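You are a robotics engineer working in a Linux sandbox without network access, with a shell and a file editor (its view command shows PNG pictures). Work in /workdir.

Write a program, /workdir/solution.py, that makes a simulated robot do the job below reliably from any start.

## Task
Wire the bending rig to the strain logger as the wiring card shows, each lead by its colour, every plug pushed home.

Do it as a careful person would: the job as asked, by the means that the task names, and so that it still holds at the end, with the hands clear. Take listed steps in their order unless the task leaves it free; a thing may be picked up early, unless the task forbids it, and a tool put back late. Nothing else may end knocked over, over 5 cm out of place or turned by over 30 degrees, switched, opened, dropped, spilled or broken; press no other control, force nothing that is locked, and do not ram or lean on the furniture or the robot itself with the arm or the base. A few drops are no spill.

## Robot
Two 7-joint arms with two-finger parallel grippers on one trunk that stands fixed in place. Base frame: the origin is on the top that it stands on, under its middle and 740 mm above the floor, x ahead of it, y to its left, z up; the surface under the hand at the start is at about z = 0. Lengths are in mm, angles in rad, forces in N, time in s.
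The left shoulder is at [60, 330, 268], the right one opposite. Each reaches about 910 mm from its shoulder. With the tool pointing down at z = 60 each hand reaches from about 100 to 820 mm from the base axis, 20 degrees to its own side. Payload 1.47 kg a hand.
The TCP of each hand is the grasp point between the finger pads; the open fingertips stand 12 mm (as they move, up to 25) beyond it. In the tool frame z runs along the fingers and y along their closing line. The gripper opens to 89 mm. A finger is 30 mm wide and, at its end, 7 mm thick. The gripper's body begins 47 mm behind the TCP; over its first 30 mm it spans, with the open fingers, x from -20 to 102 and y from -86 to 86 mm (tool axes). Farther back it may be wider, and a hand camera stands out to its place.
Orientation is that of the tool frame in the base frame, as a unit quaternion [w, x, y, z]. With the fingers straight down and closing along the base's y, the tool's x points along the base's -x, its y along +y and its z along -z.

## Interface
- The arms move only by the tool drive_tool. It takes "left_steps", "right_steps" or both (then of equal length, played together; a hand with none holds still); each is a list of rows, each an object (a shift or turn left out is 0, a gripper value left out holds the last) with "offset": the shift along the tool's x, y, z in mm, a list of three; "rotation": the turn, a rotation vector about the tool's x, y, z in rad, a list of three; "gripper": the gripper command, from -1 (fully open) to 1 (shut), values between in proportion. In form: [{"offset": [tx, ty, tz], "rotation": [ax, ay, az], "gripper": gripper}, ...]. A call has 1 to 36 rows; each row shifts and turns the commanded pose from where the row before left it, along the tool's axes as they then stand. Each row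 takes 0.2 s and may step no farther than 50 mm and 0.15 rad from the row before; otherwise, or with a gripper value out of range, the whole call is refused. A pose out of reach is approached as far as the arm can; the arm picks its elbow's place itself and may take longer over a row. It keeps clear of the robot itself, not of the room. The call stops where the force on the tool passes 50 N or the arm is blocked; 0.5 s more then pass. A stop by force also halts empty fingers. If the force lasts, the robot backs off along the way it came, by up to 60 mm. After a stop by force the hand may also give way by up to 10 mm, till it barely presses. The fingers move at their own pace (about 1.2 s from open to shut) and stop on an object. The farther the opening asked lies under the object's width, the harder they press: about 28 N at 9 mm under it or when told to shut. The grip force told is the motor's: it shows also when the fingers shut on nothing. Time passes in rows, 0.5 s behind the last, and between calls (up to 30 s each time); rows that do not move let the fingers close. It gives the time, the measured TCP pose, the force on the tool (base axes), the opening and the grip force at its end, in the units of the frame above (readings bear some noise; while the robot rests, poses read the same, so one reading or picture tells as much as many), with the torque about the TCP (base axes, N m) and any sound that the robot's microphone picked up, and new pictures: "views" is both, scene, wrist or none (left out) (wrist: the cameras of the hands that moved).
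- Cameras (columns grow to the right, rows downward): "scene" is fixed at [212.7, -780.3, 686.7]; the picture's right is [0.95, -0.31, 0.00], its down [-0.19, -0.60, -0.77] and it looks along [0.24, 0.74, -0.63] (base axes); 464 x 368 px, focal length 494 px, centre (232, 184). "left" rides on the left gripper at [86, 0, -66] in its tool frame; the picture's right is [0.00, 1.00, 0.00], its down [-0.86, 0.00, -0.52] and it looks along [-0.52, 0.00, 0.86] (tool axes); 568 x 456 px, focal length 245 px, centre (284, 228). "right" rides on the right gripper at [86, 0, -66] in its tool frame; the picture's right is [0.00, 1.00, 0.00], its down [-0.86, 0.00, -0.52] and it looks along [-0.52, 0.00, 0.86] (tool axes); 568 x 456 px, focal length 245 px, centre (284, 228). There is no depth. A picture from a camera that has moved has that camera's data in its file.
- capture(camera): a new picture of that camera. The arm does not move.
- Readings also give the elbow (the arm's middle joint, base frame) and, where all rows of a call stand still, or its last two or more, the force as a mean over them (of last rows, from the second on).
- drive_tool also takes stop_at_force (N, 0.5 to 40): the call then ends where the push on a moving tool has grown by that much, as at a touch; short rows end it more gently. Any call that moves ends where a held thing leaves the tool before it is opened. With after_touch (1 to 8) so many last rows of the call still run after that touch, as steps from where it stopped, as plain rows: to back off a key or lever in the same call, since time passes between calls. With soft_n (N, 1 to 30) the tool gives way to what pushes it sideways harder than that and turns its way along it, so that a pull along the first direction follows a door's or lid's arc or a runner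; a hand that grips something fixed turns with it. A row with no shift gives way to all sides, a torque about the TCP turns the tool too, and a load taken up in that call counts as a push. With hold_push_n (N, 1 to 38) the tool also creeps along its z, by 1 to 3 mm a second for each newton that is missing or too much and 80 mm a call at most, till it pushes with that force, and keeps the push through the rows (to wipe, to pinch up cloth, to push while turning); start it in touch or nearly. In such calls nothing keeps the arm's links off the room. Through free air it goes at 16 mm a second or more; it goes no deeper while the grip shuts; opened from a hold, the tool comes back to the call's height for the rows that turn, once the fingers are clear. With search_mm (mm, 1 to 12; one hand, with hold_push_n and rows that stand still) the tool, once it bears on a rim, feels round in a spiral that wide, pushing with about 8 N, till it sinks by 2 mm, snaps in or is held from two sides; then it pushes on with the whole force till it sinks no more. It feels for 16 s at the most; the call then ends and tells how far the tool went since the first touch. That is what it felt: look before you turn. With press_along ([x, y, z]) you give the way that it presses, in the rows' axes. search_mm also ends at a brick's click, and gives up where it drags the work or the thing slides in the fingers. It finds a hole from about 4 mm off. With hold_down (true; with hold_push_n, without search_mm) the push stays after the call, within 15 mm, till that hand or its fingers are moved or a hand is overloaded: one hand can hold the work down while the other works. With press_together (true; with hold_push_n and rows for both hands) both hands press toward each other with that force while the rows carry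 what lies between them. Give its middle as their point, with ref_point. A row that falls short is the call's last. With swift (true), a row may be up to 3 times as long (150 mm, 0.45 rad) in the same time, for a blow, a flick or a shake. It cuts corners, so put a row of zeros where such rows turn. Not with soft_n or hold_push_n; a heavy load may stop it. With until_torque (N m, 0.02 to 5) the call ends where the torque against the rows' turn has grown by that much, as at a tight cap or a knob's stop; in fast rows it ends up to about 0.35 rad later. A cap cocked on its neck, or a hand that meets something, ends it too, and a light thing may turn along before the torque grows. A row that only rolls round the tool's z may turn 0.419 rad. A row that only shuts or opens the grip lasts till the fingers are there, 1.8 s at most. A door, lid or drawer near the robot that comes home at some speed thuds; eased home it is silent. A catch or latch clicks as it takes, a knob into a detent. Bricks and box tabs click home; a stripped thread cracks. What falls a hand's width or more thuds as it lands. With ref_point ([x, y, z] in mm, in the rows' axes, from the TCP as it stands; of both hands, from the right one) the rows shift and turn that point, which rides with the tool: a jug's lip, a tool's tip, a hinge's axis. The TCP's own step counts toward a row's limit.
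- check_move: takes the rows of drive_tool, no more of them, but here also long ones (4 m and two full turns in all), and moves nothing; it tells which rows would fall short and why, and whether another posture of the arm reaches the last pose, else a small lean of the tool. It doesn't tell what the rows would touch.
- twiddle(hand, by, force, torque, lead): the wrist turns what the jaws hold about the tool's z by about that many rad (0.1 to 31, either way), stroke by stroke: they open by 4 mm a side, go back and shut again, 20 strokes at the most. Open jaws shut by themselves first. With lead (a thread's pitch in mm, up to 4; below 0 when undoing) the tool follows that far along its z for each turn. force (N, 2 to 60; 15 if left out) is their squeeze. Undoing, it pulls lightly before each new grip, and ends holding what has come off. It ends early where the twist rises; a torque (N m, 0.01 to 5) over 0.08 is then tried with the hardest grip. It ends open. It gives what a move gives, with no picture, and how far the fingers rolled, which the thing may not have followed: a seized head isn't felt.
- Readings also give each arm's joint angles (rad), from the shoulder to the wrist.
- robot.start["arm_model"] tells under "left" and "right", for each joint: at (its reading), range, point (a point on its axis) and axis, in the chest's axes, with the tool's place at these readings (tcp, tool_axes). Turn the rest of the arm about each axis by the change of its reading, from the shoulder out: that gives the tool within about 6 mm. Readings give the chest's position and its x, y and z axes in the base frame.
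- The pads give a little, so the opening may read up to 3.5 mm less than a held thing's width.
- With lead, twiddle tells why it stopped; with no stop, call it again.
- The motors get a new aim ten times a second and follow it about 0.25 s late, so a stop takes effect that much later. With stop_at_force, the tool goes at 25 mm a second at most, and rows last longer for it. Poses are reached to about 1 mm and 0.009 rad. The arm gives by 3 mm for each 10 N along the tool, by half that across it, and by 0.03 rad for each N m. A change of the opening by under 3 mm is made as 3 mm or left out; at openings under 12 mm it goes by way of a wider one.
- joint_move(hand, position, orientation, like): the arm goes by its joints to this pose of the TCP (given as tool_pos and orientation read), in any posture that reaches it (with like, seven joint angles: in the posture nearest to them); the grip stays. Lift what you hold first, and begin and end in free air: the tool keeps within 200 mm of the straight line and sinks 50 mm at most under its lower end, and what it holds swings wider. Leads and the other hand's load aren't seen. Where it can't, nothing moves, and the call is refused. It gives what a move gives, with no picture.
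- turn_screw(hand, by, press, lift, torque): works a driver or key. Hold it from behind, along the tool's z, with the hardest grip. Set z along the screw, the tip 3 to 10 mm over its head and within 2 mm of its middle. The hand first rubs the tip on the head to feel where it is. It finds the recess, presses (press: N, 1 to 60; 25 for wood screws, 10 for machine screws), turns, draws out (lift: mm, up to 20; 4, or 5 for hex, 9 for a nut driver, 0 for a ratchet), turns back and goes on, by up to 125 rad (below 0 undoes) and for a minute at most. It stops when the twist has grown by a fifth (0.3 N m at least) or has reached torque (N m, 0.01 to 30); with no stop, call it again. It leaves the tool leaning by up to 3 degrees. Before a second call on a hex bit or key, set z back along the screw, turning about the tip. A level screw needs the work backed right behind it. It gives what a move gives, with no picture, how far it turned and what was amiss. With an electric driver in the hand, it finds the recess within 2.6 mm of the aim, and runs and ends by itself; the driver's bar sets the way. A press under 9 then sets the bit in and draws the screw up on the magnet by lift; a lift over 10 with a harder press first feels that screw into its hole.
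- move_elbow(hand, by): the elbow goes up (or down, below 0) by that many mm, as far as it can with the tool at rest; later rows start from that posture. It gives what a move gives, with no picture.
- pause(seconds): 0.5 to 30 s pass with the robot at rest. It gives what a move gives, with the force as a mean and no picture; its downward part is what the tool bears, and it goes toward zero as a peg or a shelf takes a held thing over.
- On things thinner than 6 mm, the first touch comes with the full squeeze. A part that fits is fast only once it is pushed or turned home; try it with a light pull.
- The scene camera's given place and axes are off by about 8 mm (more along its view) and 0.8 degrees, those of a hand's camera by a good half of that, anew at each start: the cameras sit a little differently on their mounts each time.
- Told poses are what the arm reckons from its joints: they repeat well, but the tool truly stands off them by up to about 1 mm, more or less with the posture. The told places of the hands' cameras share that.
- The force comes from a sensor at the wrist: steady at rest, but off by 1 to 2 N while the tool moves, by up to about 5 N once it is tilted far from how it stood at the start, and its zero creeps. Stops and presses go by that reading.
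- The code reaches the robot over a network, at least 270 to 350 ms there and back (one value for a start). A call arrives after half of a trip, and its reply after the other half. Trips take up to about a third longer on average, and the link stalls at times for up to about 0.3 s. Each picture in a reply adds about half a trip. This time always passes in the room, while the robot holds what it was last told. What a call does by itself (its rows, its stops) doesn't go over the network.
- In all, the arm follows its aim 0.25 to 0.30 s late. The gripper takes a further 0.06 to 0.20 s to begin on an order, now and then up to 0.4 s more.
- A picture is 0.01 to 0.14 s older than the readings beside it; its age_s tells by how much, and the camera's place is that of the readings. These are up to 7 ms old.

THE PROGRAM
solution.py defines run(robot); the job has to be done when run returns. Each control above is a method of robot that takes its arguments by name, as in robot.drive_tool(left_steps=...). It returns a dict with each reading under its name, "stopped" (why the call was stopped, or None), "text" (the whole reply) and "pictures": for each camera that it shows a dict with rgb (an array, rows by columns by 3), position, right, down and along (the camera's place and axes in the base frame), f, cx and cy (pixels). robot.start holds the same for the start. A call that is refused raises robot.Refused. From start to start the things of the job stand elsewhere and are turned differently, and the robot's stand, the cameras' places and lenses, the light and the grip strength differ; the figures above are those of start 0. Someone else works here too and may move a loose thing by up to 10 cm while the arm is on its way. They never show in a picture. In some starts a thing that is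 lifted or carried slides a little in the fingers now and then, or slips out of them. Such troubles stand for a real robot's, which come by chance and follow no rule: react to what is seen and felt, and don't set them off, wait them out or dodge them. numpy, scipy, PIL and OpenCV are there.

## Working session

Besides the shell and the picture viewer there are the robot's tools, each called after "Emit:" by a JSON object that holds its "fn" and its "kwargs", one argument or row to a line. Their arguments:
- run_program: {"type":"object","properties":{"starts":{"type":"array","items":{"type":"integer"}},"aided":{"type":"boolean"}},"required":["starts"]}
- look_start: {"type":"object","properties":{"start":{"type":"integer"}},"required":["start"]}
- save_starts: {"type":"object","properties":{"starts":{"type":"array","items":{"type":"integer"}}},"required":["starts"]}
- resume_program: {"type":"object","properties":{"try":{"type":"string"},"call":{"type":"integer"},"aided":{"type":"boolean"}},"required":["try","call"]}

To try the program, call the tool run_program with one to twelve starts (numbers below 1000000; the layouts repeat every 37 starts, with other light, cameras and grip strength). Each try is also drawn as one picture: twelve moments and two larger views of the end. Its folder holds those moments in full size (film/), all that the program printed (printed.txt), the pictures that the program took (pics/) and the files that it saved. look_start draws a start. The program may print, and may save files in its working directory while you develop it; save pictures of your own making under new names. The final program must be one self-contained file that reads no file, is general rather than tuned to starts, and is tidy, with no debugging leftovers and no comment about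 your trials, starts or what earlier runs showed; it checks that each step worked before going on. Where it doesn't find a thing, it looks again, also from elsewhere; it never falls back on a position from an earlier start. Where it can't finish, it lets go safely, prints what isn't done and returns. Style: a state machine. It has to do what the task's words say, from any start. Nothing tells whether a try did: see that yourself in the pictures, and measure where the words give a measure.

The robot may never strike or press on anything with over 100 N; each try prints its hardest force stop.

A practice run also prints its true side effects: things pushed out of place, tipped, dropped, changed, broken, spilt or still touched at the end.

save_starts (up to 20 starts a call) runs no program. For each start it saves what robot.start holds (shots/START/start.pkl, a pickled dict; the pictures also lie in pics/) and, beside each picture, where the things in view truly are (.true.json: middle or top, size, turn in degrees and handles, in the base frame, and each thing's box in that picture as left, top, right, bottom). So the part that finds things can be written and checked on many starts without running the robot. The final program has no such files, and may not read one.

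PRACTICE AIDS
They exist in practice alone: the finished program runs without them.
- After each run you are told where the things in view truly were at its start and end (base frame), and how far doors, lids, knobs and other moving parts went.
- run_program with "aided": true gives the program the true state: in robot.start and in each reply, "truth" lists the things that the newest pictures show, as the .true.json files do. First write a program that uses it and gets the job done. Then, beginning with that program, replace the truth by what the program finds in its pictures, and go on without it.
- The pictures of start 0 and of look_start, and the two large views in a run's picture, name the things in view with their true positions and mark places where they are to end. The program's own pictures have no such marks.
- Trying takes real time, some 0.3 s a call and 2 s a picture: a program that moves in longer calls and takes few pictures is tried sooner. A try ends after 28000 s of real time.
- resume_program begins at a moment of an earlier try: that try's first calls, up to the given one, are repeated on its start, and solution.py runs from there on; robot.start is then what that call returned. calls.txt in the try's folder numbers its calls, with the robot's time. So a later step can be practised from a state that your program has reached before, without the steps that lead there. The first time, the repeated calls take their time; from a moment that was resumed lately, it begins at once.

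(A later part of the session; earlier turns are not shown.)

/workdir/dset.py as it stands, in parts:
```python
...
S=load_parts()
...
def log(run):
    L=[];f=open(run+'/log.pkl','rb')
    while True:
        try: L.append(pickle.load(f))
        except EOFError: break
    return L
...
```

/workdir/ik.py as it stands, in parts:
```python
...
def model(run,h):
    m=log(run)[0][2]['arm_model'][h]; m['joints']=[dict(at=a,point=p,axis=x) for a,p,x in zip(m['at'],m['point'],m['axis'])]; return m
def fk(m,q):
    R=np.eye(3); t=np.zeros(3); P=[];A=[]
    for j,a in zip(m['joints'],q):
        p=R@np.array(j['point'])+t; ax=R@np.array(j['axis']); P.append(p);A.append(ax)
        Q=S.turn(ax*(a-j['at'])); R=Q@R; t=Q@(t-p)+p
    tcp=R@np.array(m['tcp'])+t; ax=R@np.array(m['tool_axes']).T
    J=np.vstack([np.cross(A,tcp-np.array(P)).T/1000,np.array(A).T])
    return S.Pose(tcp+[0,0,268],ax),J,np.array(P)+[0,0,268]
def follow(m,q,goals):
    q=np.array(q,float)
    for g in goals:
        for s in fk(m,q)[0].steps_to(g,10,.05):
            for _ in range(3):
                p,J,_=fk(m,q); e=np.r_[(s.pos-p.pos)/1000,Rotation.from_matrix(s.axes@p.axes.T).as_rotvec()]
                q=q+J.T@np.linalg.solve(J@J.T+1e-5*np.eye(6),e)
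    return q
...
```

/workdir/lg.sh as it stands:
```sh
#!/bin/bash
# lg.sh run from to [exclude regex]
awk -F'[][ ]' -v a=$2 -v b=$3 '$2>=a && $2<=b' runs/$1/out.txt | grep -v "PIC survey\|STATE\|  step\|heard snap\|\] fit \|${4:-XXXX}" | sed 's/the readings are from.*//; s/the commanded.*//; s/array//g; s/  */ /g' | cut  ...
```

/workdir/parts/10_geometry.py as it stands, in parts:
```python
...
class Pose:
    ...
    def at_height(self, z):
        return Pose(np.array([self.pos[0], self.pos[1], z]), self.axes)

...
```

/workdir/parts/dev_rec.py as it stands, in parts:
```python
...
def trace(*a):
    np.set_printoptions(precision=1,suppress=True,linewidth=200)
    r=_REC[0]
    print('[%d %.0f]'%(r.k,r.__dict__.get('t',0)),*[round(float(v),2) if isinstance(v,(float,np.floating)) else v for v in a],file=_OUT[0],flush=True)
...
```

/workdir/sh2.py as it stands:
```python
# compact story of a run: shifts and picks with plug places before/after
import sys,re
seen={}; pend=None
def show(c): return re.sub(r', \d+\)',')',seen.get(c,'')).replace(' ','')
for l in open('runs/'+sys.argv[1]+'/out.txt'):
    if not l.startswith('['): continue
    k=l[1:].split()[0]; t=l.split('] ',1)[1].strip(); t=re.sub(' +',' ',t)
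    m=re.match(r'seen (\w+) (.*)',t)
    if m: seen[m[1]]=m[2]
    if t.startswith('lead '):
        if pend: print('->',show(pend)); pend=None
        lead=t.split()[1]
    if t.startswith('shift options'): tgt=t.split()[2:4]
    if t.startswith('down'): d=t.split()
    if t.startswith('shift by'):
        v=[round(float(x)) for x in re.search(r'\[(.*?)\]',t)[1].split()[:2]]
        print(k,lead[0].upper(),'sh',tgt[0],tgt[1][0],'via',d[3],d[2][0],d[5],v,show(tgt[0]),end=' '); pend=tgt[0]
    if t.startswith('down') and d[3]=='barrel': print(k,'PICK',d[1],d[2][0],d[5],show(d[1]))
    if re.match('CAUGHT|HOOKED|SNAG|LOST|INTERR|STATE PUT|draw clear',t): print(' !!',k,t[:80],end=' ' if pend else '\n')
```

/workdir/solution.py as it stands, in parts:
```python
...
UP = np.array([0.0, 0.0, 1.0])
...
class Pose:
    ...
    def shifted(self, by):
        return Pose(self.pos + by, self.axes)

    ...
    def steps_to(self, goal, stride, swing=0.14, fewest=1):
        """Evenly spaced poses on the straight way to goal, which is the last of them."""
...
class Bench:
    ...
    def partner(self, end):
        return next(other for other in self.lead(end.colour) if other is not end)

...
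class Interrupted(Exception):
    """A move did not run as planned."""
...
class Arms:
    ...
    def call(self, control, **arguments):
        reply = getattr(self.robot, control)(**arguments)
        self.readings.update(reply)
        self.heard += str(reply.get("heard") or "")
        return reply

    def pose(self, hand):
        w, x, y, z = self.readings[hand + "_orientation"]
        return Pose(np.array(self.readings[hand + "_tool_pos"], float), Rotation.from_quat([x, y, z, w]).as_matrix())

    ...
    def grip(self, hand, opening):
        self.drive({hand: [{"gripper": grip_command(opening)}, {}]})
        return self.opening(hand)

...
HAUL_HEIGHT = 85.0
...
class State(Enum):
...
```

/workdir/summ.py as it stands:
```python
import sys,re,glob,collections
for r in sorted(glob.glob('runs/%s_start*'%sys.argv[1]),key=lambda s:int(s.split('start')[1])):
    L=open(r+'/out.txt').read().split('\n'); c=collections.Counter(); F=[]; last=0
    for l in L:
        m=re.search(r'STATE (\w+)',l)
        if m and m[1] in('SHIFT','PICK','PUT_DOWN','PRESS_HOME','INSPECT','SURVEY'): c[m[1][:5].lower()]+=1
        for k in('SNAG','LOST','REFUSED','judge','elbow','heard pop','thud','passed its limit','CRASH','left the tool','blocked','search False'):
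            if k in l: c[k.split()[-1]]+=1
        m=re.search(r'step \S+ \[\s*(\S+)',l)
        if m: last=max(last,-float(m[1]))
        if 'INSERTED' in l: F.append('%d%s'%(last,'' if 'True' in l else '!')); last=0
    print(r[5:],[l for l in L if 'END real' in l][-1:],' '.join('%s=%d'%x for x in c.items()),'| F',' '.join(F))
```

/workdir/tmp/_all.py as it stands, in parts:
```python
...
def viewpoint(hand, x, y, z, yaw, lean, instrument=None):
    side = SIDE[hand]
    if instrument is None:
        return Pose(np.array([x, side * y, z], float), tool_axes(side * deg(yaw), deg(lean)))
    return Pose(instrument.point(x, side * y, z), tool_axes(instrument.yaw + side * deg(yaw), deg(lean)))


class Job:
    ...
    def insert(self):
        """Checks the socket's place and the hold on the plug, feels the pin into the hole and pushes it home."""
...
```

```bash
cd /workdir && python3 summ.py 029; cat psim.py
```

```text
029_start41 ['[600 1079] END real 1720 cpu 46'] surve=14 elbow=10 shift=7 pick=6 press=1 inspe=1 | F 22 20 22 19 10 18 17 13 21! 13 21 17
029_start44 ['[265 473] END real 537 cpu 12'] surve=23 shift=2 | F 
029_start47 ['[1222 2601] END real 4382 cpu 211'] surve=36 shift=11 pick=25 elbow=36 press=2 put_d=20 CRASH=1 | F 17 19 17 14 11 23! 24! 17 19 11
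029_start50 ['[1064 2266] END real 3755 cpu 139'] surve=46 elbow=20 shift=33 pick=9 inspe=1 | F 12 20 15 20 9 24 10 8 21 10 11 12
029_start59 ['[678 1242] END real 2066 cpu 71'] surve=18 shift=10 pick=7 elbow=2 inspe=1 | F 14 13 14 18 20 19 14 16 20 19 13 10
029_start63 ['[740 1402] END real 2155 cpu 83'] surve=18 shift=11 pick=6 elbow=4 press=1 inspe=1 | F 11 17 14 15 12 13 21 10 20 17 16 22!
029_start37023 ['[583 1080] END real 1928 cpu 48'] surve=15 shift=8 pick=6 elbow=6 inspe=1 | F 22 21 9 10 12 18 11 20 15 19 13 13
029_start74025 ['[622 1164] END real 2075 cpu 55'] surve=19 shift=7 pick=6 press=3 elbow=2 inspe=1 | F 17 10 18 24! 19 12 9 11 16 22! 18!
029_start370002 ['[609 1121] END real 2017 cpu 57'] surve=13 shift=6 pick=6 elbow=2 press=2 inspe=1 | F 18 22 16 19 10 14 19 10 18 13 23! 23!
029_start555006 ['[780 1616] END real 2866 cpu 113'] surve=22 shift=6 pick=15 press=1 put_d=10 inspe=1 | F 17 16 22! 18 20 19 13 12 11 18 11
029_start740009 ['[500 913] END real 1672 cpu 34'] surve=10 shift=3 pick=6 press=1 elbow=2 inspe=1 | F 21 12 13 21! 20 15 15 8 11 19 10 15
029_start925011 ['[619 1125] END real 1934 cpu 49'] surve=15 shift=8 pick=6 press=2 inspe=1 | F 16 21 11 18 21! 21 17 16 14 22! 18 10
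# planner-only simulation on made-up layouts.  psim.py N [verbose seeds...]
import os; os.environ['OMP_NUM_THREADS']=os.environ['OPENBLAS_NUM_THREADS']='1'
from dset import *
from rod import Rod
from top import COL,canvas,px
from scipy.spatial import cKDTree
import collections
W={'green':(0,1),'red':(1,0),'yellow':(2,3),'blue':(3,2),'white':(4,5),'orange':(5,4)}
T=pickle.load(open('tmp/layouts.pkl','rb'))
def known(s):
    r=sorted(glob.glob('runs/0[12][079]_start%d/cal.pkl'%s))
    if not r: return None
    leads={}
    for t in T[s]:
        if 'lead' in t['name']:
            a,b=np.array(t['corners'][0]),np.array(t['corners'][2]); leads[t['name'].split()[0]]=(a,b)
    return insts(r[-1][:-8]),leads
def layout(seed):
    if seed<27 and known(seed): return known(seed)
    if seed>=1000:
        I,L=known([13,23][seed%2]); g=np.random.default_rng(seed)
        return I,{c:(a+(d:=np.r_[0,g.normal(0,12),0]),b+d) for c,(a,b) in L.items()}
    g=np.random.default_rng(seed)
    while True:
        d=np.array([g.choice([g.uniform(-30,25),g.uniform(-105,-30)]),g.uniform(-100,100)])
        I=[S.Instrument(k,np.r_[np.array([458,y])+d+g.normal(0,[17,6]),np.radians(g.normal(0,5))]) for k,y in(('rig',158),('logger',-160))]
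        if I[0].distance(I[1].point([0,60,120],151,30)).min()<2: continue
        leads={}
        for c,x in (('yellow',402),('white',370),('green',335),('blue',300),('orange',245),('red',210)):
            for _ in range(200):
                m=np.r_[x+d[0]*(1 if x>250 else .7)+g.normal(0,28),d[1]+g.uniform(-125,125),7]; u=S.heading(np.radians(90+g.normal(0,7)))
                P=m+np.outer(np.linspace(-293,293,60),u)
                if min(i.distance(P).min() for i in I)<24 or min(S.shoulder_distance(h,P).min() for h in S.HANDS)<88 or P[:,0].min()<90: continue
                if all(S.level_distance(P,np.linspace(a-.1*(b-a),b+.1*(b-a),60)).min()>17 for a,b in leads.values()): leads[c]=(m-240*u,m+240*u); break
        if len(leads)==6: return I,leads
class R: Refused=KeyError
class Sim(S.Job):
    def __init__(s,seed):
        r=R(); r.start={}; super().__init__(r); s.g=np.random.default_rng(seed); I,leads=layout(seed); b=s.bench; s.I=I; s.seed=seed
        b.instruments=dict(zip(S.HANDS,I)); b.ends=[S.End(c,b.instruments[h],k,h) for c in W for h,k in zip(S.HANDS,W[c])]
        s.rods={c:Rod(*sorted(leads[c],key=lambda p:-p[1]),s.g) for c in W}; s.done={}; s.c=collections.Counter(); s.frames=[]
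        b.other_leads=s.other; b.views=[None]; S.follow_cord=s.follow
    def plug(s,c,j):
        P=s.rods[c].pts(); a,b=(P[1],P[0]) if j==0 else (P[-2],P[-1]); return S.Plug(np.r_[a,7],S.unit(np.r_[b-a,0]),.8)
    def dense(s,P,step=2):
        d=np.r_[0,np.cumsum(np.linalg.norm(np.diff(P,axis=0),axis=1))]; t=np.arange(0,d[-1],step); return np.array([np.interp(t,d,x) for x in P.T]).T
    def follow(s,view,colour,plug,length):
        P=s.rods[colour].pts()
        if np.linalg.norm(P[0]-plug.centre[:2])>100: P=P[::-1]
        P=s.dense(P[1:],6)[5:5+int(length/6)]; return np.c_[P,np.full(len(P),3)],np.ones(len(P))*.8
    def other(s,colour,points):
        a,b=s.trees[colour]; return (a.query(points,distance_upper_bound=8)[0]<6.5)|(b.query(points,distance_upper_bound=10)[0]<9)
    def survey(s):
        cords={c:s.done[c] if c in s.done else np.c_[(P:=s.dense(s.rods[c].pts())),np.full(len(P),3)] for c in W}
        s.trees={c:(cKDTree(np.concatenate([cords[o] for o in W if o!=c])),cKDTree(np.concatenate([[[0,0,999]]]+[s.plug(o,j).along(np.arange(-12,13,4)) for o in W if o!=c and o not in s.done for j in (0,1)]))) for c in W}
        for e in s.open_ends(): e.plug=s.plug(e.colour,e.hand=='right')
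        return S.State.CHOOSE if s.open_ends() else None
    def inspect(s): return None
    def first_in_reach(s,gs): return next((g for g in gs[:8] if g.cost<4.5+s.setbacks[g.end.colour]),None)
    def frame(s,txt):
        if not V: return
        im=canvas(s.I,'%d %s'%(s.seed,txt))
        for c in W:
            P=s.done[c] if c in s.done else s.rods[c].pts()
            cv2.polylines(im,[np.array([px(p) for p in P])],False,COL[c],1)
            if c not in s.done:
                for a,b in (P[[0,2]],P[[-1,-3]]): cv2.line(im,px(a),px(b),COL[c],3)
        s.frames.append(im); return im
    def push(s,P):
        Q=np.c_[P,np.full(len(P),7)]; f=lambda q:np.minimum(s.bench.instrument_distance(q),np.minimum(*[S.shoulder_distance(h,q) for h in S.HANDS])-66)
        d=f(Q)
        for j in np.flatnonzero((d<4)&(d>-30)): yield j,S.unit(np.array([f(Q[j]+[1,0,0]),f(Q[j]+[0,1,0])])-d[j]),4-d[j]
    def arch_in(s,g):
        if not s.done: return 0
        q=g.pose.to_tool(np.concatenate(list(s.done.values()))); return int(((abs(q[:,0])<17)&(abs(q[:,1])<g.opening/2+2)).any())
    def shift(s):
        g=s.chosen[0]; s.count_shift(); mv=s.bench.best_shift(g,s.awkward)[0]; s.c['shift']+=1; s.c[g.kind]+=1; s.c['dirtyshift']+=s.arch_in(g); s.c['late']+=bool(s.done)
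        im=s.frame('%s %s'%(s.awkward.colour,s.awkward.hand))
        if V: cv2.arrowedLine(im,px(g.spot),px(g.spot+mv),(255,0,255),1)
        if s.arch_in(g): s.note_miss(g); return S.State.SURVEY
        s.rods[g.end.colour].drag(g.spot,mv+s.g.normal(0,2,3),s.push); return S.State.SURVEY
    def pick(s):
        c=s.bench.order[0]; s.shifts.clear(); s.c['pocket']+=any(S.enclosed(g.end.plug.centre[None],A)[0] for g in s.chosen for A in s.done.values()); s.c['near']+=any(S.level_distance(g.end.plug.centre,A)<30 for g in s.chosen for A in s.done.values()); s.frame('pick '+c)
        s.c['cross']+=sum(cKDTree(s.dense(s.rods[o].pts())).query(s.dense(s.rods[c].pts()))[0].min()<2 for o in W if o!=c and o not in s.done)
        if len(s.chosen)<2 and not s.rods[c].pin:
            s.c['single']+=1; g=s.chosen[0]; e=g.end; s.c['dirty']+=s.arch_in(g); r=s.rods[c]
            r.drag(e.plug.centre,e.seat().centre-e.plug.centre,s.push,S.wrap(e.seat().yaw-e.plug.yaw)); j=1 if e.hand=='left' else 27; r.pin=j,r.pts()[j]
            e.socketed=e.home=True; e.plug=None; return S.State.SURVEY
        s.c['dirty']+=sum(s.arch_in(g) for g in s.chosen); s.c['costly']+=sum(g.cost>2.5 for g in s.chosen)
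        if s.bench.seated(): s.c['under']+=int(S.level_distance(np.array([p.centre for p in s.bench.seated()]),s.dense(s.rods[c].pts())).min()<25)
        A=s.dense(s.bench.arch(c)); t=np.linspace(0,1,len(A)); A[:,:2]+=np.outer(np.sin(np.pi*t)**2,s.g.normal(0,9,2))+np.outer(np.sin(2*np.pi*t)*np.sin(np.pi*t),s.g.normal(0,6,2)); A[:,2]=4+36*np.clip(np.cos(np.pi*t)**2*1.15,0,1)
        s.done[c]=A
        for e in s.bench.lead(c): e.socketed=e.home=True; e.plug=None
        return S.State.SURVEY
    def go(s):
        st=S.State.SURVEY
        while st: st=getattr(s,st.name.lower())()
        s.c['undone']=6-len(s.done); s.frame('end'); return s.seed,+s.c
V=False
for kv in os.environ.get('P','').split(): setattr(S,'P_'+kv.split('=')[0],float(kv.split('=')[1]))
def one(seed): return Sim(seed).go()
if __name__=='__main__':
    if sys.argv[1]=='v':
        from mont import mont
        V=True; F=[]
        if os.environ.get('T'): S.trace=lambda *a:print(*[round(float(v),1) if isinstance(v,float) else v for v in a])
        for a in sys.argv[2:]: j=Sim(int(a)); print(j.go()); F+=j.frames[-int(os.environ.get('E',99)):]
        mont(F[-int(os.environ.get('L',32)):],4,'tmp/m.png',1)
    else:
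        import multiprocessing as mp
        Rs=mp.Pool(2).map(one,[*range(int(sys.argv[1])),*range(1000,1000+int(sys.argv[2]))],1); tot=sum((c for _,c in Rs),collections.Counter()); print(dict(tot))
        for k in ('undone','single','dirty','costly','under','dirtyshift','pocket','near'): print(k,[s for s,c in Rs if c[k]])
        print('many',[(s,c['shift']) for s,c in Rs if c['shift']>13])
```

```bash
cd /workdir && python3 sh2.py 029_start50 | cut -c1-200 | head -120
```

```text
68 Y sh yellow l via ends l 1.0 [-52, -38] [(300,108,93),(337,-417,-85)] -> [(249,71,97),(338,-438,-88)]
87 Y sh yellow r via ends r 1.0 [-53, -11] [(249,71,97),(338,-438,-88)] -> [(249,71,98),(288,-451,-90)]
112 Y sh green l via ends l 1.0 [-33, 7] [(241,130,87),(230,-396,-91)] -> [(207,137,89),(231,-388,-91)]
131 PICK yellow l 0.0 [(251,70,97),(288,-450,-90)]
137 PICK yellow r 0.0 [(251,70,97),(288,-450,-90)]
207 B sh blue r via ends r 1.51 [7, -23] [(221,215,87),(215,-312,-91)] -> [(221,193,88),(222,-334,-90)]
227 B sh blue r via ends l 1.11 [19, 14] [(221,193,88),(222,-334,-90)] -> [(241,205,87),(221,-321,-88)]
245 PICK blue l 0.0 [(241,205,87),(221,-321,-88)]
282 B sh blue r via ends r 1.46 [-12, 113] [(220,-335,-87)] -> [(191,-252,-116)]
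428 B sh blue r via cord r 7.41 [42, 73] [(189,-257,-112)] -> [(238,-195,-107)]
465 B sh blue r via ends r 5.74 [-5, -44] [(237,-196,-109)] -> [(235,-241,-104)]
482 PICK blue r 1.98 [(235,-241,-104)]
520 W sh white r via ends l 1.0 [-23, 25] [(284,242,86),(265,-283,-99)] -> [(263,268,87),(273,-259,-93)]
539 G sh green l via ends r 1.28 [-10, -94] [(196,173,69),(244,-305,-111)] -> [(181,117,90),(235,-400,-102)]
559 G sh green l via ends r 1.0 [-2, -24] [(181,117,90),(235,-400,-102)] -> [(182,96,95),(234,-425,-98)]
583 G sh white l via ends l 1.0 [-16, -18] [(262,268,87),(274,-260,-91)] -> [(246,251,89),(272,-275,-93)]
600 PICK green r 0.0 [(180,96,96),(234,-425,-97)]
646 G sh green l via ends l 8.89 [43, 48] [(178,104,94)] -> [(220,148,82)]
663 PICK green l 0.0 [(220,148,82)]
697 PICK white l 0.21 [(246,252,90),(271,-274,-93)]
703 PICK white r 0.0 [(246,252,90),(271,-274,-93)]
757 O sh orange r via cord r 2.58 [121, 88] [(170,156,79),(153,-371,-90)] -> [(161,190,69),(189,-257,-112)]
778 O sh orange r via cord r 2.5 [-170, 123] [(161,190,69),(189,-257,-112)] -> [(108,233,156),(129,-141,-49)]
800 O sh orange l via cord l 2.34 [40, -124] [(108,233,156),(129,-141,-49)] -> [(199,162,111),(121,-161,-56)]
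824 O sh orange l via cord l 2.42 [-170, 0] [(199,162,111),(121,-161,-56)] -> [(322,460,-99),(226,73,-108)]
854 R sh red r via ends l 1.37 [-14, 129] [(212,290,76),(87,-219,-95)] -> [(201,418,74),(112,-100,-100)]
878 R sh red l via ends l 1.36 [34, 0] [(201,418,74),(112,-100,-100)] -> [(235,418,72),(114,-92,-99)]
901 PICK red r 0.0 [(235,418,72),(114,-92,-99)]
907 PICK red l 0.0 [(235,418,72),(114,-92,-99)]
962 O sh orange r via cord l 2.76 [-76, 85] [(225,342,157),(263,187,-121)] -> [(214,350,-174),(257,251,-84)]
983 O sh orange l via cord l 2.1 [43, -9] [(214,350,-174),(257,251,-84)] -> [(257,341,-171),(255,251,-89)]
1001 PICK orange r 0.0 [(257,341,-171),(255,251,-89)]
1031 PICK orange l 0.1 [(171,147,79)]
```

```bash
cd /workdir && python3 sh2.py 029_start74025 | cut -c1-200 | head -60; cat tmp/x_track.py | head -40
```

```text
66 Y sh yellow r via ends l 1.25 [-115, 199] [(417,266,88),(396,-259,-92)] -> [(303,468,95),(401,-48,-82)]
88 Y sh yellow r via ends r 1.7 [-49, -22] [(303,468,95),(401,-48,-82)] -> [(309,455,101),(359,-69,-85)]
111 Y sh green l via ends l 1.0 [-8, 74] [(416,137,56),(315,-366,-105)] -> [(410,214,63),(326,-304,-96)]
132 Y sh yellow r via ends r 1.17 [-2, -24] [(309,454,102),(359,-70,-84)] -> [(313,430,103),(357,-95,-86)]
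152 Y sh yellow r via cord r 3.49 [76, 55] [(313,430,103),(357,-95,-86)] -> [(299,469,109),(374,-35,-100)]
170 PICK yellow r 0.75 [(299,469,109),(374,-35,-100)]
176 PICK yellow l 0.0 [(299,469,109),(374,-35,-100)]
227 PICK blue l 0.0 [(327,274,88),(307,-254,-93)]
233 PICK blue r 0.0 [(327,274,88),(307,-254,-93)]
311 W sh white r via ends r 1.39 [-64, 0] [(363,242,82),(380,-281,-84)] -> [(362,241,78),(316,-283,-92)]
329 PICK white l 0.0 [(362,241,78),(316,-283,-92)]
335 PICK white r 0.0 [(362,241,78),(316,-283,-92)]
384 PICK green r 0.0 [(318,4,85),(331,-329,-122)]
445 PICK orange r 0.0 [(282,267,83),(215,-256,-96)]
451 PICK orange l 0.0 [(282,267,83),(215,-256,-96)]
507 R sh red r via ends r 1.72 [92, -67] [(180,256,88),(163,-272,-91)] -> [(181,183,96),(256,-338,-90)]
524 PICK red l 0.0 [(181,183,96),(256,-338,-90)]
530 PICK red r 0.0 [(181,183,96),(256,-338,-90)]

def run(robot):
    job=Job(robot); arms=job.arms; job.find_instruments(); out=[]
    for h,ins in job.bench.instruments.items():
        for k in (0,1,4,5):
            e=End('red',ins,k,h); g=Grasp(e,'barrel',h,None,26,0,plug=Plug(GRIP_POINT,np.array([-np.cos(GRIP_LEAN),0,np.sin(GRIP_LEAN)])),tilt=job.bench.tilts(e,h)[0])
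            p=job.over_socket(g)
            for name,q in (('over',p),('side',p.shifted(-np.sign(ins.socket_offset(k))*55*leftward(ins.yaw))),('low',p.shifted(-np.sign(ins.socket_offset(k))*55*leftward(ins.yaw)-25*UP))):
                try: v=job.look_from(h,q,14)
                except Interrupted: continue
                out.append((h,k,name,dict(arms.readings['pictures'][h]),v.tool.pos,v.tool.axes,v.opening))
                trace(h,k,name,[s[1] for s in label_sightings(v,ins,10)],[s[1] for s in ring_sightings(v,ins,[k],10)],track(v,replace(ins),[k]))
    _pickle.dump((arms.mounts,{h:(i.kind,i.place,i.labels) for h,i in job.bench.instruments.items()},out),open('track.pkl','wb'))
```

```bash
cd /workdir && W=220 ./lg.sh 029_start50 195 300 'seen'; grep -n "cal \|wiring" runs/029_start50/out.txt | cut -c1-200
```

```text
[198 372] lead blue bwgor
[198 372] choose blue right None 142.93
[200 372] shift options blue right 67 [('ends', 'r', 'r', 1.8, 1.7), ('ends', 'l', 'l', 3.9, -0.9)]
[202 380] PIC close blue right [(([0.2, 2. ]), 0, 84)]
[204 387] down blue right ends cost 1.51 touched True off [1.7 0.6 0.2] [ 0.3 -0.2 1.6]
[206 390] gap 30.1 [ 0.9 -0.4 2.9] 35.1
[207 392] shift by [ 7.4 -22.8 0. ] from [ 222.2 -309.3 35.1] lift 14.0
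[218 420] lead blue bwgor
[218 420] choose blue right None 135.74
[220 420] shift options blue right 73 [('ends', 'r', 'r', 3.4, -3.1), ('ends', 'l', 'l', 2.5, 0.7)]
[222 428] PIC close blue left [(([ 0.1, -0.2]), 0, 85)]
[224 435] down blue left ends cost 1.11 touched True off [ 0.6 -0.9 0.3] [ 0.4 -0.7 1.2]
[226 438] gap 30.1 [1.2 0.3 3.3] 35.6
[227 439] shift by [19.4 14.1 0. ] from [221.8 191.9 35.6] lift 14.0
[238 468] lead blue bwgor
[238 468] choose blue right None 136.62
[240 468] shift options blue right 75 [('ends', 'r', 'r', 3.0, -1.8), ('ends', 'l', 'l', 1.4, -1.7)]
[241 468] choose blue left ('left', 26, 0.0) 92.74
[243 475] PIC close blue left [(([0.2, 1.2]), 0, 84)]
[245 482] down blue left barrel cost 0.0 touched True off [ 0.6 -0.8 -0.3] [ 0.5 -0.5 0.5]
[247 485] gap 14.0 [ 0.2 -0.5 0.1] 27.0
[251 490] tilt blue left 0.0 [ 0. -5. 5.]
[256 503] feel (0, 0) 8.91 [ 0.2 -0.6 -0.3]
[266 518] INSERTED blue left True [-1.5 1.9 -2.8]
[274 532] lead blue bwgor
[274 532] choose blue right None 137.69
[275 532] shift options blue right 70 [('ends', 'r', 'r', 2.5, 4.9)]
[277 539] PIC close blue right [(([-0. , 1.2]), 0, 83)]
[279 546] down blue right ends cost 1.46 touched True off [0.2 0.5 0.3] [-0.5 0. 0.9]
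[281 549] gap 30.1 [ 0.5 -0.4 2.6] 35.2
[282 550] shift by [-11.9 113.4 0. ] from [ 225.6 -332.9 35.2] lift 14.0
[293 582] lead blue bwgor
[293 582] choose blue right None 167.98
[296 582] shift options blue right 70 []
2:[26 34] cal left 7 30 0.14 [2.5 2.4 0.3 0.2 0.  0. ] [338.1 114.3   2.5]
3:[46 58] cal right 6 25 0.13 [-2.5  1.   3.6  0.2  0.2  0.1] [ 360.1 -207.    -1.2]
7:[50 65] wiring [('g', 0), ('g', 1), ('r', 1), ('r', 0), ('y', 2), ('y', 3), ('b', 3), ('b', 2), ('w', 4), ('w', 5), ('o', 5), ('o', 4)] None
```

```bash
cd /workdir && W=220 ./lg.sh 029_start50 515 670 'seen'
```

```text
[515 1062] PIC close white left [(([ 0.6, -0.6]), 2, 80), (([ 5.2, -26.8]), -12, 47)]
[517 1070] down white left ends cost 1.0 touched True off [0.2 0.3 0.4] [-0.1 -0.1 2.8]
[519 1073] gap 30.1 [-0.1 1.2 6. ] 35.8
[520 1074] shift by [-22.8 25.3 0. ] from [285.2 241.5 35.8] lift 14.0
[531 1100] lead green gwor
[531 1100] choose green left None 139.51
[532 1100] shift options green left 86 [('ends', 'r', 'r', 1.1, 4.9)]
[534 1108] PIC close green right [(([0.9, 0.5]), 0, 81)]
[536 1116] down green right ends cost 1.28 touched True off [0.4 0.1 0.3] [-0.7 -0.1 1.4]
[538 1119] gap 30.1 [0. 0. 3.2] 35.6
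[539 1120] shift by [ -9.8 -93.5 0. ] from [ 245.7 -305.7 35.6] lift 14.0
[546 1146] elbow right [272.9, -528.2, 332.9]
[547 1149] elbow right [90.0, -452.1, 538.0]
[551 1154] lead green gwor
[551 1154] choose green left None 157.27
[552 1154] shift options green left 97 [('ends', 'r', 'r', 1.0, 2.6)]
[554 1162] PIC close green right [(([0.8, 0.2]), 1, 83)]
[556 1170] down green right ends cost 1.0 touched True off [0.6 0.1 0.3] [-0.6 0. 1.1]
[558 1173] gap 30.1 [-1.4 0.1 3.9] 35.7
[559 1174] shift by [ -2.5 -23.9 0. ] from [ 237.1 -400.7 35.7] lift 14.0
[566 1196] elbow right [234.2, -540.0, 388.1]
[567 1199] elbow right [88.1, -448.1, 539.9]
[571 1204] lead green gwor
[571 1204] choose green left None 156.62
[572 1204] shift options green left 65 [('ends', 'r', 'r', 1.1, -2.2)]
[573 1204] choose green right ('right', 26, 0.0) 140.02
[576 1204] shift options white left 18 [('ends', 'l', 'l', 1.0, 1.5), ('cord', 'l', 'l', 2.1, 0.6), ('ends', 'r', 'r', 1.0, -5.1)]
[578 1214] PIC close white left [(([0.7, 0.5]), 1, 83)]
[580 1221] down white left ends cost 1.0 touched True off [-0.4 -0.4 0.3] [ 0.5 -0.2 2.4]
[582 1224] gap 30.1 [0.2 0.2 6.4] 35.6
[583 1225] shift by [-16.1 -17.8 0. ] from [263.3 267.9 35.6] lift 14.0
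[594 1251] lead green gwor
[594 1251] choose green left None 158.55
[595 1251] shift options green left 63 [('ends', 'r', 'r', 1.2, -2.1)]
[596 1251] choose green right ('right', 26, 0.0) 140.01
[598 1257] PIC close green right [(([-0.2, 0.4]), 0, 80)]
[600 1264] down green right barrel cost 0.0 touched True off [ 0.6 -1.3 -0.4] [-0.2 0. 0.7]
[602 1267] gap 13.6 [-0.6 -0.1 0.3] 27.1
[606 1273] tilt green right 0.0 [ 0. -5. 5.]
[611 1293] feel (0, 0) 5.4 [ 2.1 -0.1 -0.4]
[616 1300] INSERTED green right True [-2.4 2.3 -4.5]
[623 1314] elbow right [-89.0, -526.1, 435.2]
[624 1317] elbow right [-87.1, -299.9, 525.0]
[625 1317] lead green gwor
[625 1317] choose green left None 160.26
[625 1317] shift options green left 70 []
[631 1328] lead green gwor
[631 1328] choose green left None 160.45
[631 1328] shift options green left 69 []
[637 1339] lead green gwor
[637 1339] choose green left None 160.4
[639 1339] shift options green left 70 [('ends', 'l', 'l', 9.4, 0.7), ('cord', 'l', 'l', 11.7, -11.3)]
[641 1348] PIC close green left [(([0.8, 0.3]), 0, 83)]
[643 1355] down green left ends cost 8.89 touched True off [-1.4 -1.4 0.3] [0.8 0.1 2.5]
[645 1358] gap 30.4 [-0.2 3.1 9.1] 36.5
[646 1359] shift by [42.8 47.6 0. ] from [177.7 103.5 36.5] lift 14.0
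[655 1390] elbow left [-82.9, 540.0, 423.0]
[656 1392] elbow left [-91.0, 314.9, 524.1]
[658 1392] lead green gwor
[659 1392] choose green left ('left', 26, 0.0) 116.09
[661 1398] PIC close green left [(([1.6, 3. ]), 3, 74)]
[663 1405] down green left barrel cost 0.0 touched True off [-0.3 -0.1 -0.6] [0.5 0.3 1.5]
[665 1408] gap 13.6 [0.8 0.2 0.9] 27.0
[669 1413] tilt green left 0.0 [ 0. -5. -10.]
```

```bash
cd /workdir && cat ik.py; cat dset.py | head -40; cat mont.py pv.py
```

```text
from dset import *
def model(run,h):
    m=log(run)[0][2]['arm_model'][h]; m['joints']=[dict(at=a,point=p,axis=x) for a,p,x in zip(m['at'],m['point'],m['axis'])]; return m
def fk(m,q):
    R=np.eye(3); t=np.zeros(3); P=[];A=[]
    for j,a in zip(m['joints'],q):
        p=R@np.array(j['point'])+t; ax=R@np.array(j['axis']); P.append(p);A.append(ax)
        Q=S.turn(ax*(a-j['at'])); R=Q@R; t=Q@(t-p)+p
    tcp=R@np.array(m['tcp'])+t; ax=R@np.array(m['tool_axes']).T
    J=np.vstack([np.cross(A,tcp-np.array(P)).T/1000,np.array(A).T])
    return S.Pose(tcp+[0,0,268],ax),J,np.array(P)+[0,0,268]
def follow(m,q,goals):
    q=np.array(q,float)
    for g in goals:
        for s in fk(m,q)[0].steps_to(g,10,.05):
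            for _ in range(3):
                p,J,_=fk(m,q); e=np.r_[(s.pos-p.pos)/1000,Rotation.from_matrix(s.axes@p.axes.T).as_rotvec()]
                q=q+J.T@np.linalg.solve(J@J.T+1e-5*np.eye(6),e)
    return q
if __name__=='__main__':
    run='runs/019_start2'; m=model(run,'right')
    L=log(run); q=L[295][2]['right_joint angles']; np.set_printoptions(precision=2)
    print(fk(m,q)[0].pos,L[295][2]['right_tool_pos'])
    print(follow(m,q,[pose(L[297][2],'right')]),L[297][2]['right_joint angles'])
    for x in (340,400,450,480):
        print(x,end=' ')
        for t in (-20,-10,0,10,20,30):
            g=S.Pose.placing(S.GRIP_POINT,[x,-330,40],S.turn(-S.deg(t)*S.heading(0.))@S.tool_axes(0.,S.deg(4)))
            q0=follow(m,[0,-.3,0,2.6,0,.6,-3.14],[S.Pose(np.array([x-60,-330,110.]),S.tool_axes(0.))])
            qq=follow(m,q0,[g.shifted([-50,0,50]),g]); print(t,'j7+180=%.0f j5=%.0f j6=%.0f |'%(np.degrees(qq[6])+180,*np.degrees(qq[4:6])),end=' ')
        print()
import pickle,glob,re,sys,cv2,numpy as np,json
import glob as _g
def load_parts(names=None):
    G={'__name__':'sol'}
    import types
    m=types.ModuleType('sol'); sys.modules['sol']=m
    src=''.join(open(f).read() for f in sorted(_g.glob('/workdir/parts/[0-9]*.py')))
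    m.__dict__['trace']=lambda *a:None
    open('/workdir/tmp/_all.py','w').write(src)
    exec(compile(src,'/workdir/tmp/_all.py','exec'),m.__dict__); return m
S=load_parts()
from scipy.spatial.transform import Rotation
def log(run):
    L=[];f=open(run+'/log.pkl','rb')
    while True:
        try: L.append(pickle.load(f))
        except EOFError: break
    return L
def pose(r,h):
    w,x,y,z=r[h+'_orientation']; return S.Pose(np.array(r[h+'_tool_pos'],float),Rotation.from_quat([x,y,z,w]).as_matrix())
def views(run,mounts=None):
    "list of dict(k,hand,view,truth,tag)"
    L=log(run); tags={}
    for l in open(run+'/out.txt'):
        m=re.match(r'\[(\d+) \d+\] PIC (.*?)( left| right|$)',l)
        if m: tags[int(m[1])]=m[2]
    if mounts is None:
        try: mounts=pickle.load(open(run+'/cal.pkl','rb'))[0]
        except Exception: mounts={h:np.zeros(6) for h in S.HANDS}
    out=[];rd={}
    for k,(n,kw,r) in enumerate(L):
        rd.update(r)
        for c,p in (r.get('pictures') or {}).items():
            if c=='scene': continue
            f=sorted(glob.glob(run+'/pics/*_%s.png'%c),key=lambda s:int(s.split('/')[-1].split('_')[0]))[p['idx']]
            p=dict(p,rgb=cv2.imread(f)[...,::-1])
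            out.append(dict(k=k,hand=c,view=S.View(p,pose(rd,c),rd[c+'_finger_gap'],mounts[c]),truth=r.get('truth'),tag=tags.get(k,''),file=f))
    return out
def insts(run):
    pl=pickle.load(open(run+'/cal.pkl','rb'))[1]
import sys,cv2,numpy as np
def mont(ims,cols,out,scale=1):
    ims=[cv2.imread(i) if isinstance(i,str) else i for i in ims]
    h=max(i.shape[0] for i in ims); w=max(i.shape[1] for i in ims)
    rows=(len(ims)+cols-1)//cols
    M=np.zeros((rows*h,cols*w,3),np.uint8)
    for k,i in enumerate(ims):
        if i.ndim==2: i=cv2.cvtColor(i,cv2.COLOR_GRAY2BGR)
        M[k//cols*h:k//cols*h+i.shape[0],k%cols*w:k%cols*w+i.shape[1]]=i
    if scale!=1: M=cv2.resize(M,None,fx=scale,fy=scale,interpolation=cv2.INTER_CUBIC if scale>1 else cv2.INTER_AREA)
    cv2.imwrite(out,M)
if __name__=='__main__':
    mont(sys.argv[4:],int(sys.argv[2]),sys.argv[1],float(sys.argv[3]))
# pv.py run k1 k2 ... : montage of the pictures taken at these calls
from dset import *
from mont import mont
r='runs/'+sys.argv[1]; ks=[int(a) for a in sys.argv[2:]]; L=log(r); ims=[]
for k in ks:
    for c,p in (L[k][2].get('pictures') or {}).items():
        f=sorted(glob.glob(r+'/pics/*_%s.png'%c),key=lambda s:int(s.split('/')[-1].split('_')[0]))[p['idx']]
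        im=(255*(cv2.imread(f)/255)**.75).astype(np.uint8); cv2.putText(im,'%d %s'%(k,c),(4,16),0,.6,(0,255,255),2); ims.append(im)
mont(ims,3 if len(ims)!=4 else 2,'tmp/m.png',.9)
```

```bash
cd /workdir && cat > tmp/q.py <<'EOF'
import sys; sys.path.insert(0,'.')
from ik import *
run='runs/029_start50'; L=log(run); np.set_printoptions(precision=2,suppress=True)
for h,k in (('left',247),('right',602)):
    m=model(run,h); q=L[k][2][h+'_joint angles']; print(m['range'])
    p0=fk(m,q)[0]
    for x in (140,200,280):
        top=S.viewpoint(h,x,50,570,90,0)
        q1=follow(m,q,[p0.at_height(570)]); q2=follow(m,q1,[top]); 
        g=S.viewpoint(h,290,430,570,75,4); q3=follow(m,q2,[g]); q4=follow(m,q3,[g.at_height(80)])
        for qq in (q1,q2,q3,q4): print(h,x,qq,fk(m,qq)[0].pos.round(),fk(m,qq)[2][3].round())
EOF
python3 tmp/q.py
```

```text
[[-3.05433, 3.05433], [-2.02458, 2.05949], [-3.05433, 3.05433], [-0.05236, 3.15905], [-3.05433, 3.05433], [-1.65806, 3.10669], [-3.05433, 3.05433]]
left 140 [ 0.62 -0.42  0.05  1.37 -0.05  2.24 -0.99] [242. 197. 570.] [ -1. 370. 557.]
left 140 [ 0.64 -0.31  0.41  1.26  0.15  2.16 -0.45] [140.  50. 570.] [ 12. 340. 562.]
left 140 [ 0.79 -0.57 -0.48  1.37 -0.42  2.26 -1.73] [290. 430. 570.] [ -7. 431. 540.]
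left 140 [ 0.59 -1.02 -1.13  2.93 -1.11  1.13 -1.42] [290. 430.  80.] [-111.  502.  440.]
left 200 [ 0.62 -0.42  0.05  1.37 -0.05  2.24 -0.99] [242. 197. 570.] [ -1. 370. 557.]
left 200 [ 0.66 -0.22  0.32  1.2   0.08  2.15 -0.55] [200.  50. 570.] [ 37. 326. 565.]
left 200 [ 0.7  -0.55 -0.45  1.37 -0.39  2.24 -1.77] [290. 430. 570.] [-12. 420. 542.]
left 200 [ 0.52 -0.92 -1.07  2.94 -1.04  1.03 -1.47] [290. 430.  80.] [-106.  479.  465.]
left 280 [ 0.62 -0.42  0.05  1.37 -0.05  2.24 -0.99] [242. 197. 570.] [ -1. 370. 557.]
left 280 [ 0.66 -0.05  0.22  1.04  0.01  2.15 -0.68] [280.  50. 570.] [ 81. 299. 563.]
left 280 [ 0.59 -0.52 -0.42  1.38 -0.35  2.22 -1.83] [290. 430. 570.] [-16. 406. 546.]
left 280 [ 0.43 -0.81 -0.97  2.96 -0.94  0.93 -1.55] [290. 430.  80.] [-97. 449. 491.]
[[-3.05433, 3.05433], [-2.02458, 2.05949], [-3.05433, 3.05433], [-0.05236, 3.15905], [-3.05433, 3.05433], [-1.65806, 3.10669], [-3.05433, 3.05433]]
right 140 [ 0.43 -0.61 -0.28  1.45 -0.31  2.29 -1.45] [ 235. -417.  570.] [ -50. -396.  537.]
right 140 [ 0.32 -0.37  0.57  1.25  0.24  2.19 -0.56] [140. -50. 570.] [ -11. -324.  557.]
right 140 [ 0.49 -0.51 -0.39  1.38 -0.31  2.2  -1.87] [ 290. -430.  570.] [ -18. -394.  548.]
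right 140 [ 0.34 -0.74 -0.88  2.97 -0.84  0.85 -1.61] [ 290. -430.   80.] [ -89. -425.  508.]
right 200 [ 0.43 -0.61 -0.28  1.45 -0.31  2.29 -1.45] [ 235. -417.  570.] [ -50. -396.  537.]
right 200 [ 0.42 -0.24  0.48  1.2   0.13  2.16 -0.61] [200. -50. 570.] [  27. -318.  564.]
right 200 [ 0.47 -0.5  -0.38  1.39 -0.31  2.2  -1.88] [ 290. -430.  570.] [ -19. -392.  548.]
right 200 [ 0.32 -0.72 -0.85  2.97 -0.82  0.84 -1.63] [ 290. -430.   80.] [ -87. -420.  511.]
right 280 [ 0.43 -0.61 -0.28  1.45 -0.31  2.29 -1.45] [ 235. -417.  570.] [ -50. -396.  537.]
right 280 [ 0.53 -0.06  0.35  1.04  0.02  2.15 -0.69] [280. -50. 570.] [  79. -298.  563.]
right 280 [ 0.44 -0.5  -0.37  1.39 -0.3   2.19 -1.9 ] [ 290. -430.  570.] [ -19. -388.  549.]
right 280 [ 0.29 -0.7  -0.82  2.97 -0.8   0.82 -1.65] [ 290. -430.   80.] [ -85. -413.  515.]
```

```bash
cd /workdir && python3 - <<'EOF'
from dset import *
for s in (44,47,555006,74025,50):
    L=log('runs/029_start%d'%s); print(s,L[0][2]['left_tool_pos'],L[0][2]['right_tool_pos'])
for r in ('027_start13','027_start5','026_start5'):
    L=log('runs/'+r); print(r,L[0][2]['left_tool_pos'],L[0][2]['right_tool_pos'])
print([ (s,s%37) for s in (50,37023,59,74025,63,370002,41,555006,44,740009,47,925011)])
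import glob
print(sorted({int(r.split('start')[1])%37 for r in glob.glob('runs/0[12][026790]_start*') if r[5:8] in('012','019','020','026','027','029')}))
for n in ('019','020','026','027'): print(n,sorted(int(r.split('start')[1]) for r in glob.glob('runs/%s_start*'%n)))
EOF
```

```text
44 [391.5, 246.0, 324.8] [374.7, -114.0, 329.6]
47 [351.9, 171.6, 394.9] [364.5, -143.0, 330.7]
555006 [462.8, 11.1, 313.4] [364.3, -285.9, 388.0]
74025 [412.9, 210.4, 318.2] [365.9, -139.5, 372.0]
50 [375.2, 111.8, 359.1] [388.3, -251.9, 313.8]
027_start13 [373.8, 116.6, 335.1] [346.2, -183.8, 363.0]
027_start5 [437.4, 150.9, 292.4] [421.5, -190.7, 290.2]
026_start5 [437.4, 150.9, 292.4] [421.5, -190.7, 290.2]
[(50, 13), (37023, 23), (59, 22), (74025, 25), (63, 26), (370002, 2), (41, 4), (555006, 6), (44, 7), (740009, 9), (47, 10), (925011, 11)]
[0, 1, 2, 3, 4, 5, 6, 7, 8, 9, 10, 11, 12, 13, 14, 15, 16, 17, 18, 19, 20, 21, 22, 23, 24, 25, 26]
019 [0, 1, 2, 3, 4, 5, 6, 7, 8, 12]
020 [2, 3, 4, 6, 7, 9, 10, 11, 13, 14]
026 [0, 1, 3, 5, 8, 12, 13, 15, 16, 23]
027 [5, 13, 17, 18, 19, 20, 21, 22, 23, 24]
```

```bash
cd /workdir && cat > tmp/x_fault.py <<'EOF'

_PLAIN={(392,246),(352,172),(463,11),(413,210),(375,112)}
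_PLANS=[['hl',None,'ur','dl',None,'hr'],[None,'hr','dr','ul','hl',None]]
class FJob(Job):
    def __init__(s,robot):
        super().__init__(robot); p=robot.start['left_tool_pos']; s.mode={}; s.drop=None; s.unp=None
        s.plan=[None]*6 if any(abs(p[0]-a)<2 and abs(p[1]-b)<2 for a,b in _PLAIN) else _PLANS[int(p[0]*10)%len(_PLANS)]
        trace('FAULT plan',s.plan)
    def choose(s):
        st=super().choose()
        if st==State.PICK and len(s.chosen)==2 and s.chosen[0].end.colour not in s.mode:
            m=s.mode[s.chosen[0].end.colour]=s.plan[len(s.mode)]
            if m:
                trace('FAULT',m); h={'l':'left','r':'right'}[m[1]]
                g=next(g for g in s.chosen if g.hand==h)
                if m[0] in 'hu': s.chosen=[g]
                if m[0]=='h': s.bench.partner(g.end).plug=None
                if m[0]=='u': s.unp=g.end
                if m[0]=='d': s.drop=h
        return st
    def survey(s):
        if s.unp and s.unp.socketed:
            s.awkward,s.unp=s.unp,None
            return State.UNPLUG
        return super().survey()
    def haul(s,goals,lowest=HAUL_HEIGHT):
        if s.drop and len(goals)==2:
            h,s.drop=s.drop,None
            super().haul({k:s.arms.pose(k).at_height(g.pos[2]+20).steps_to(g.shifted(20*UP),999,9,3)[1] for k,g in goals.items()},lowest)
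            s.arms.grip(h,30); s.arms.grip(h,0); trace('FAULT dropped',h)
            raise Interrupted('fault')
        super().haul(goals,lowest)
    def set_down(s,g):
        trace('PIC down',s.arms.call("capture", camera="scene") and '')
        super().set_down(g)
def run(robot):
    FJob(robot).run()
EOF
cat parts/[0-9]*.py tmp/x_fault.py parts/dev_rec.py > solution.py && python3 -c "import solution" && cp solution.py tmp/sol_032.py
```

```text
(no output)
```

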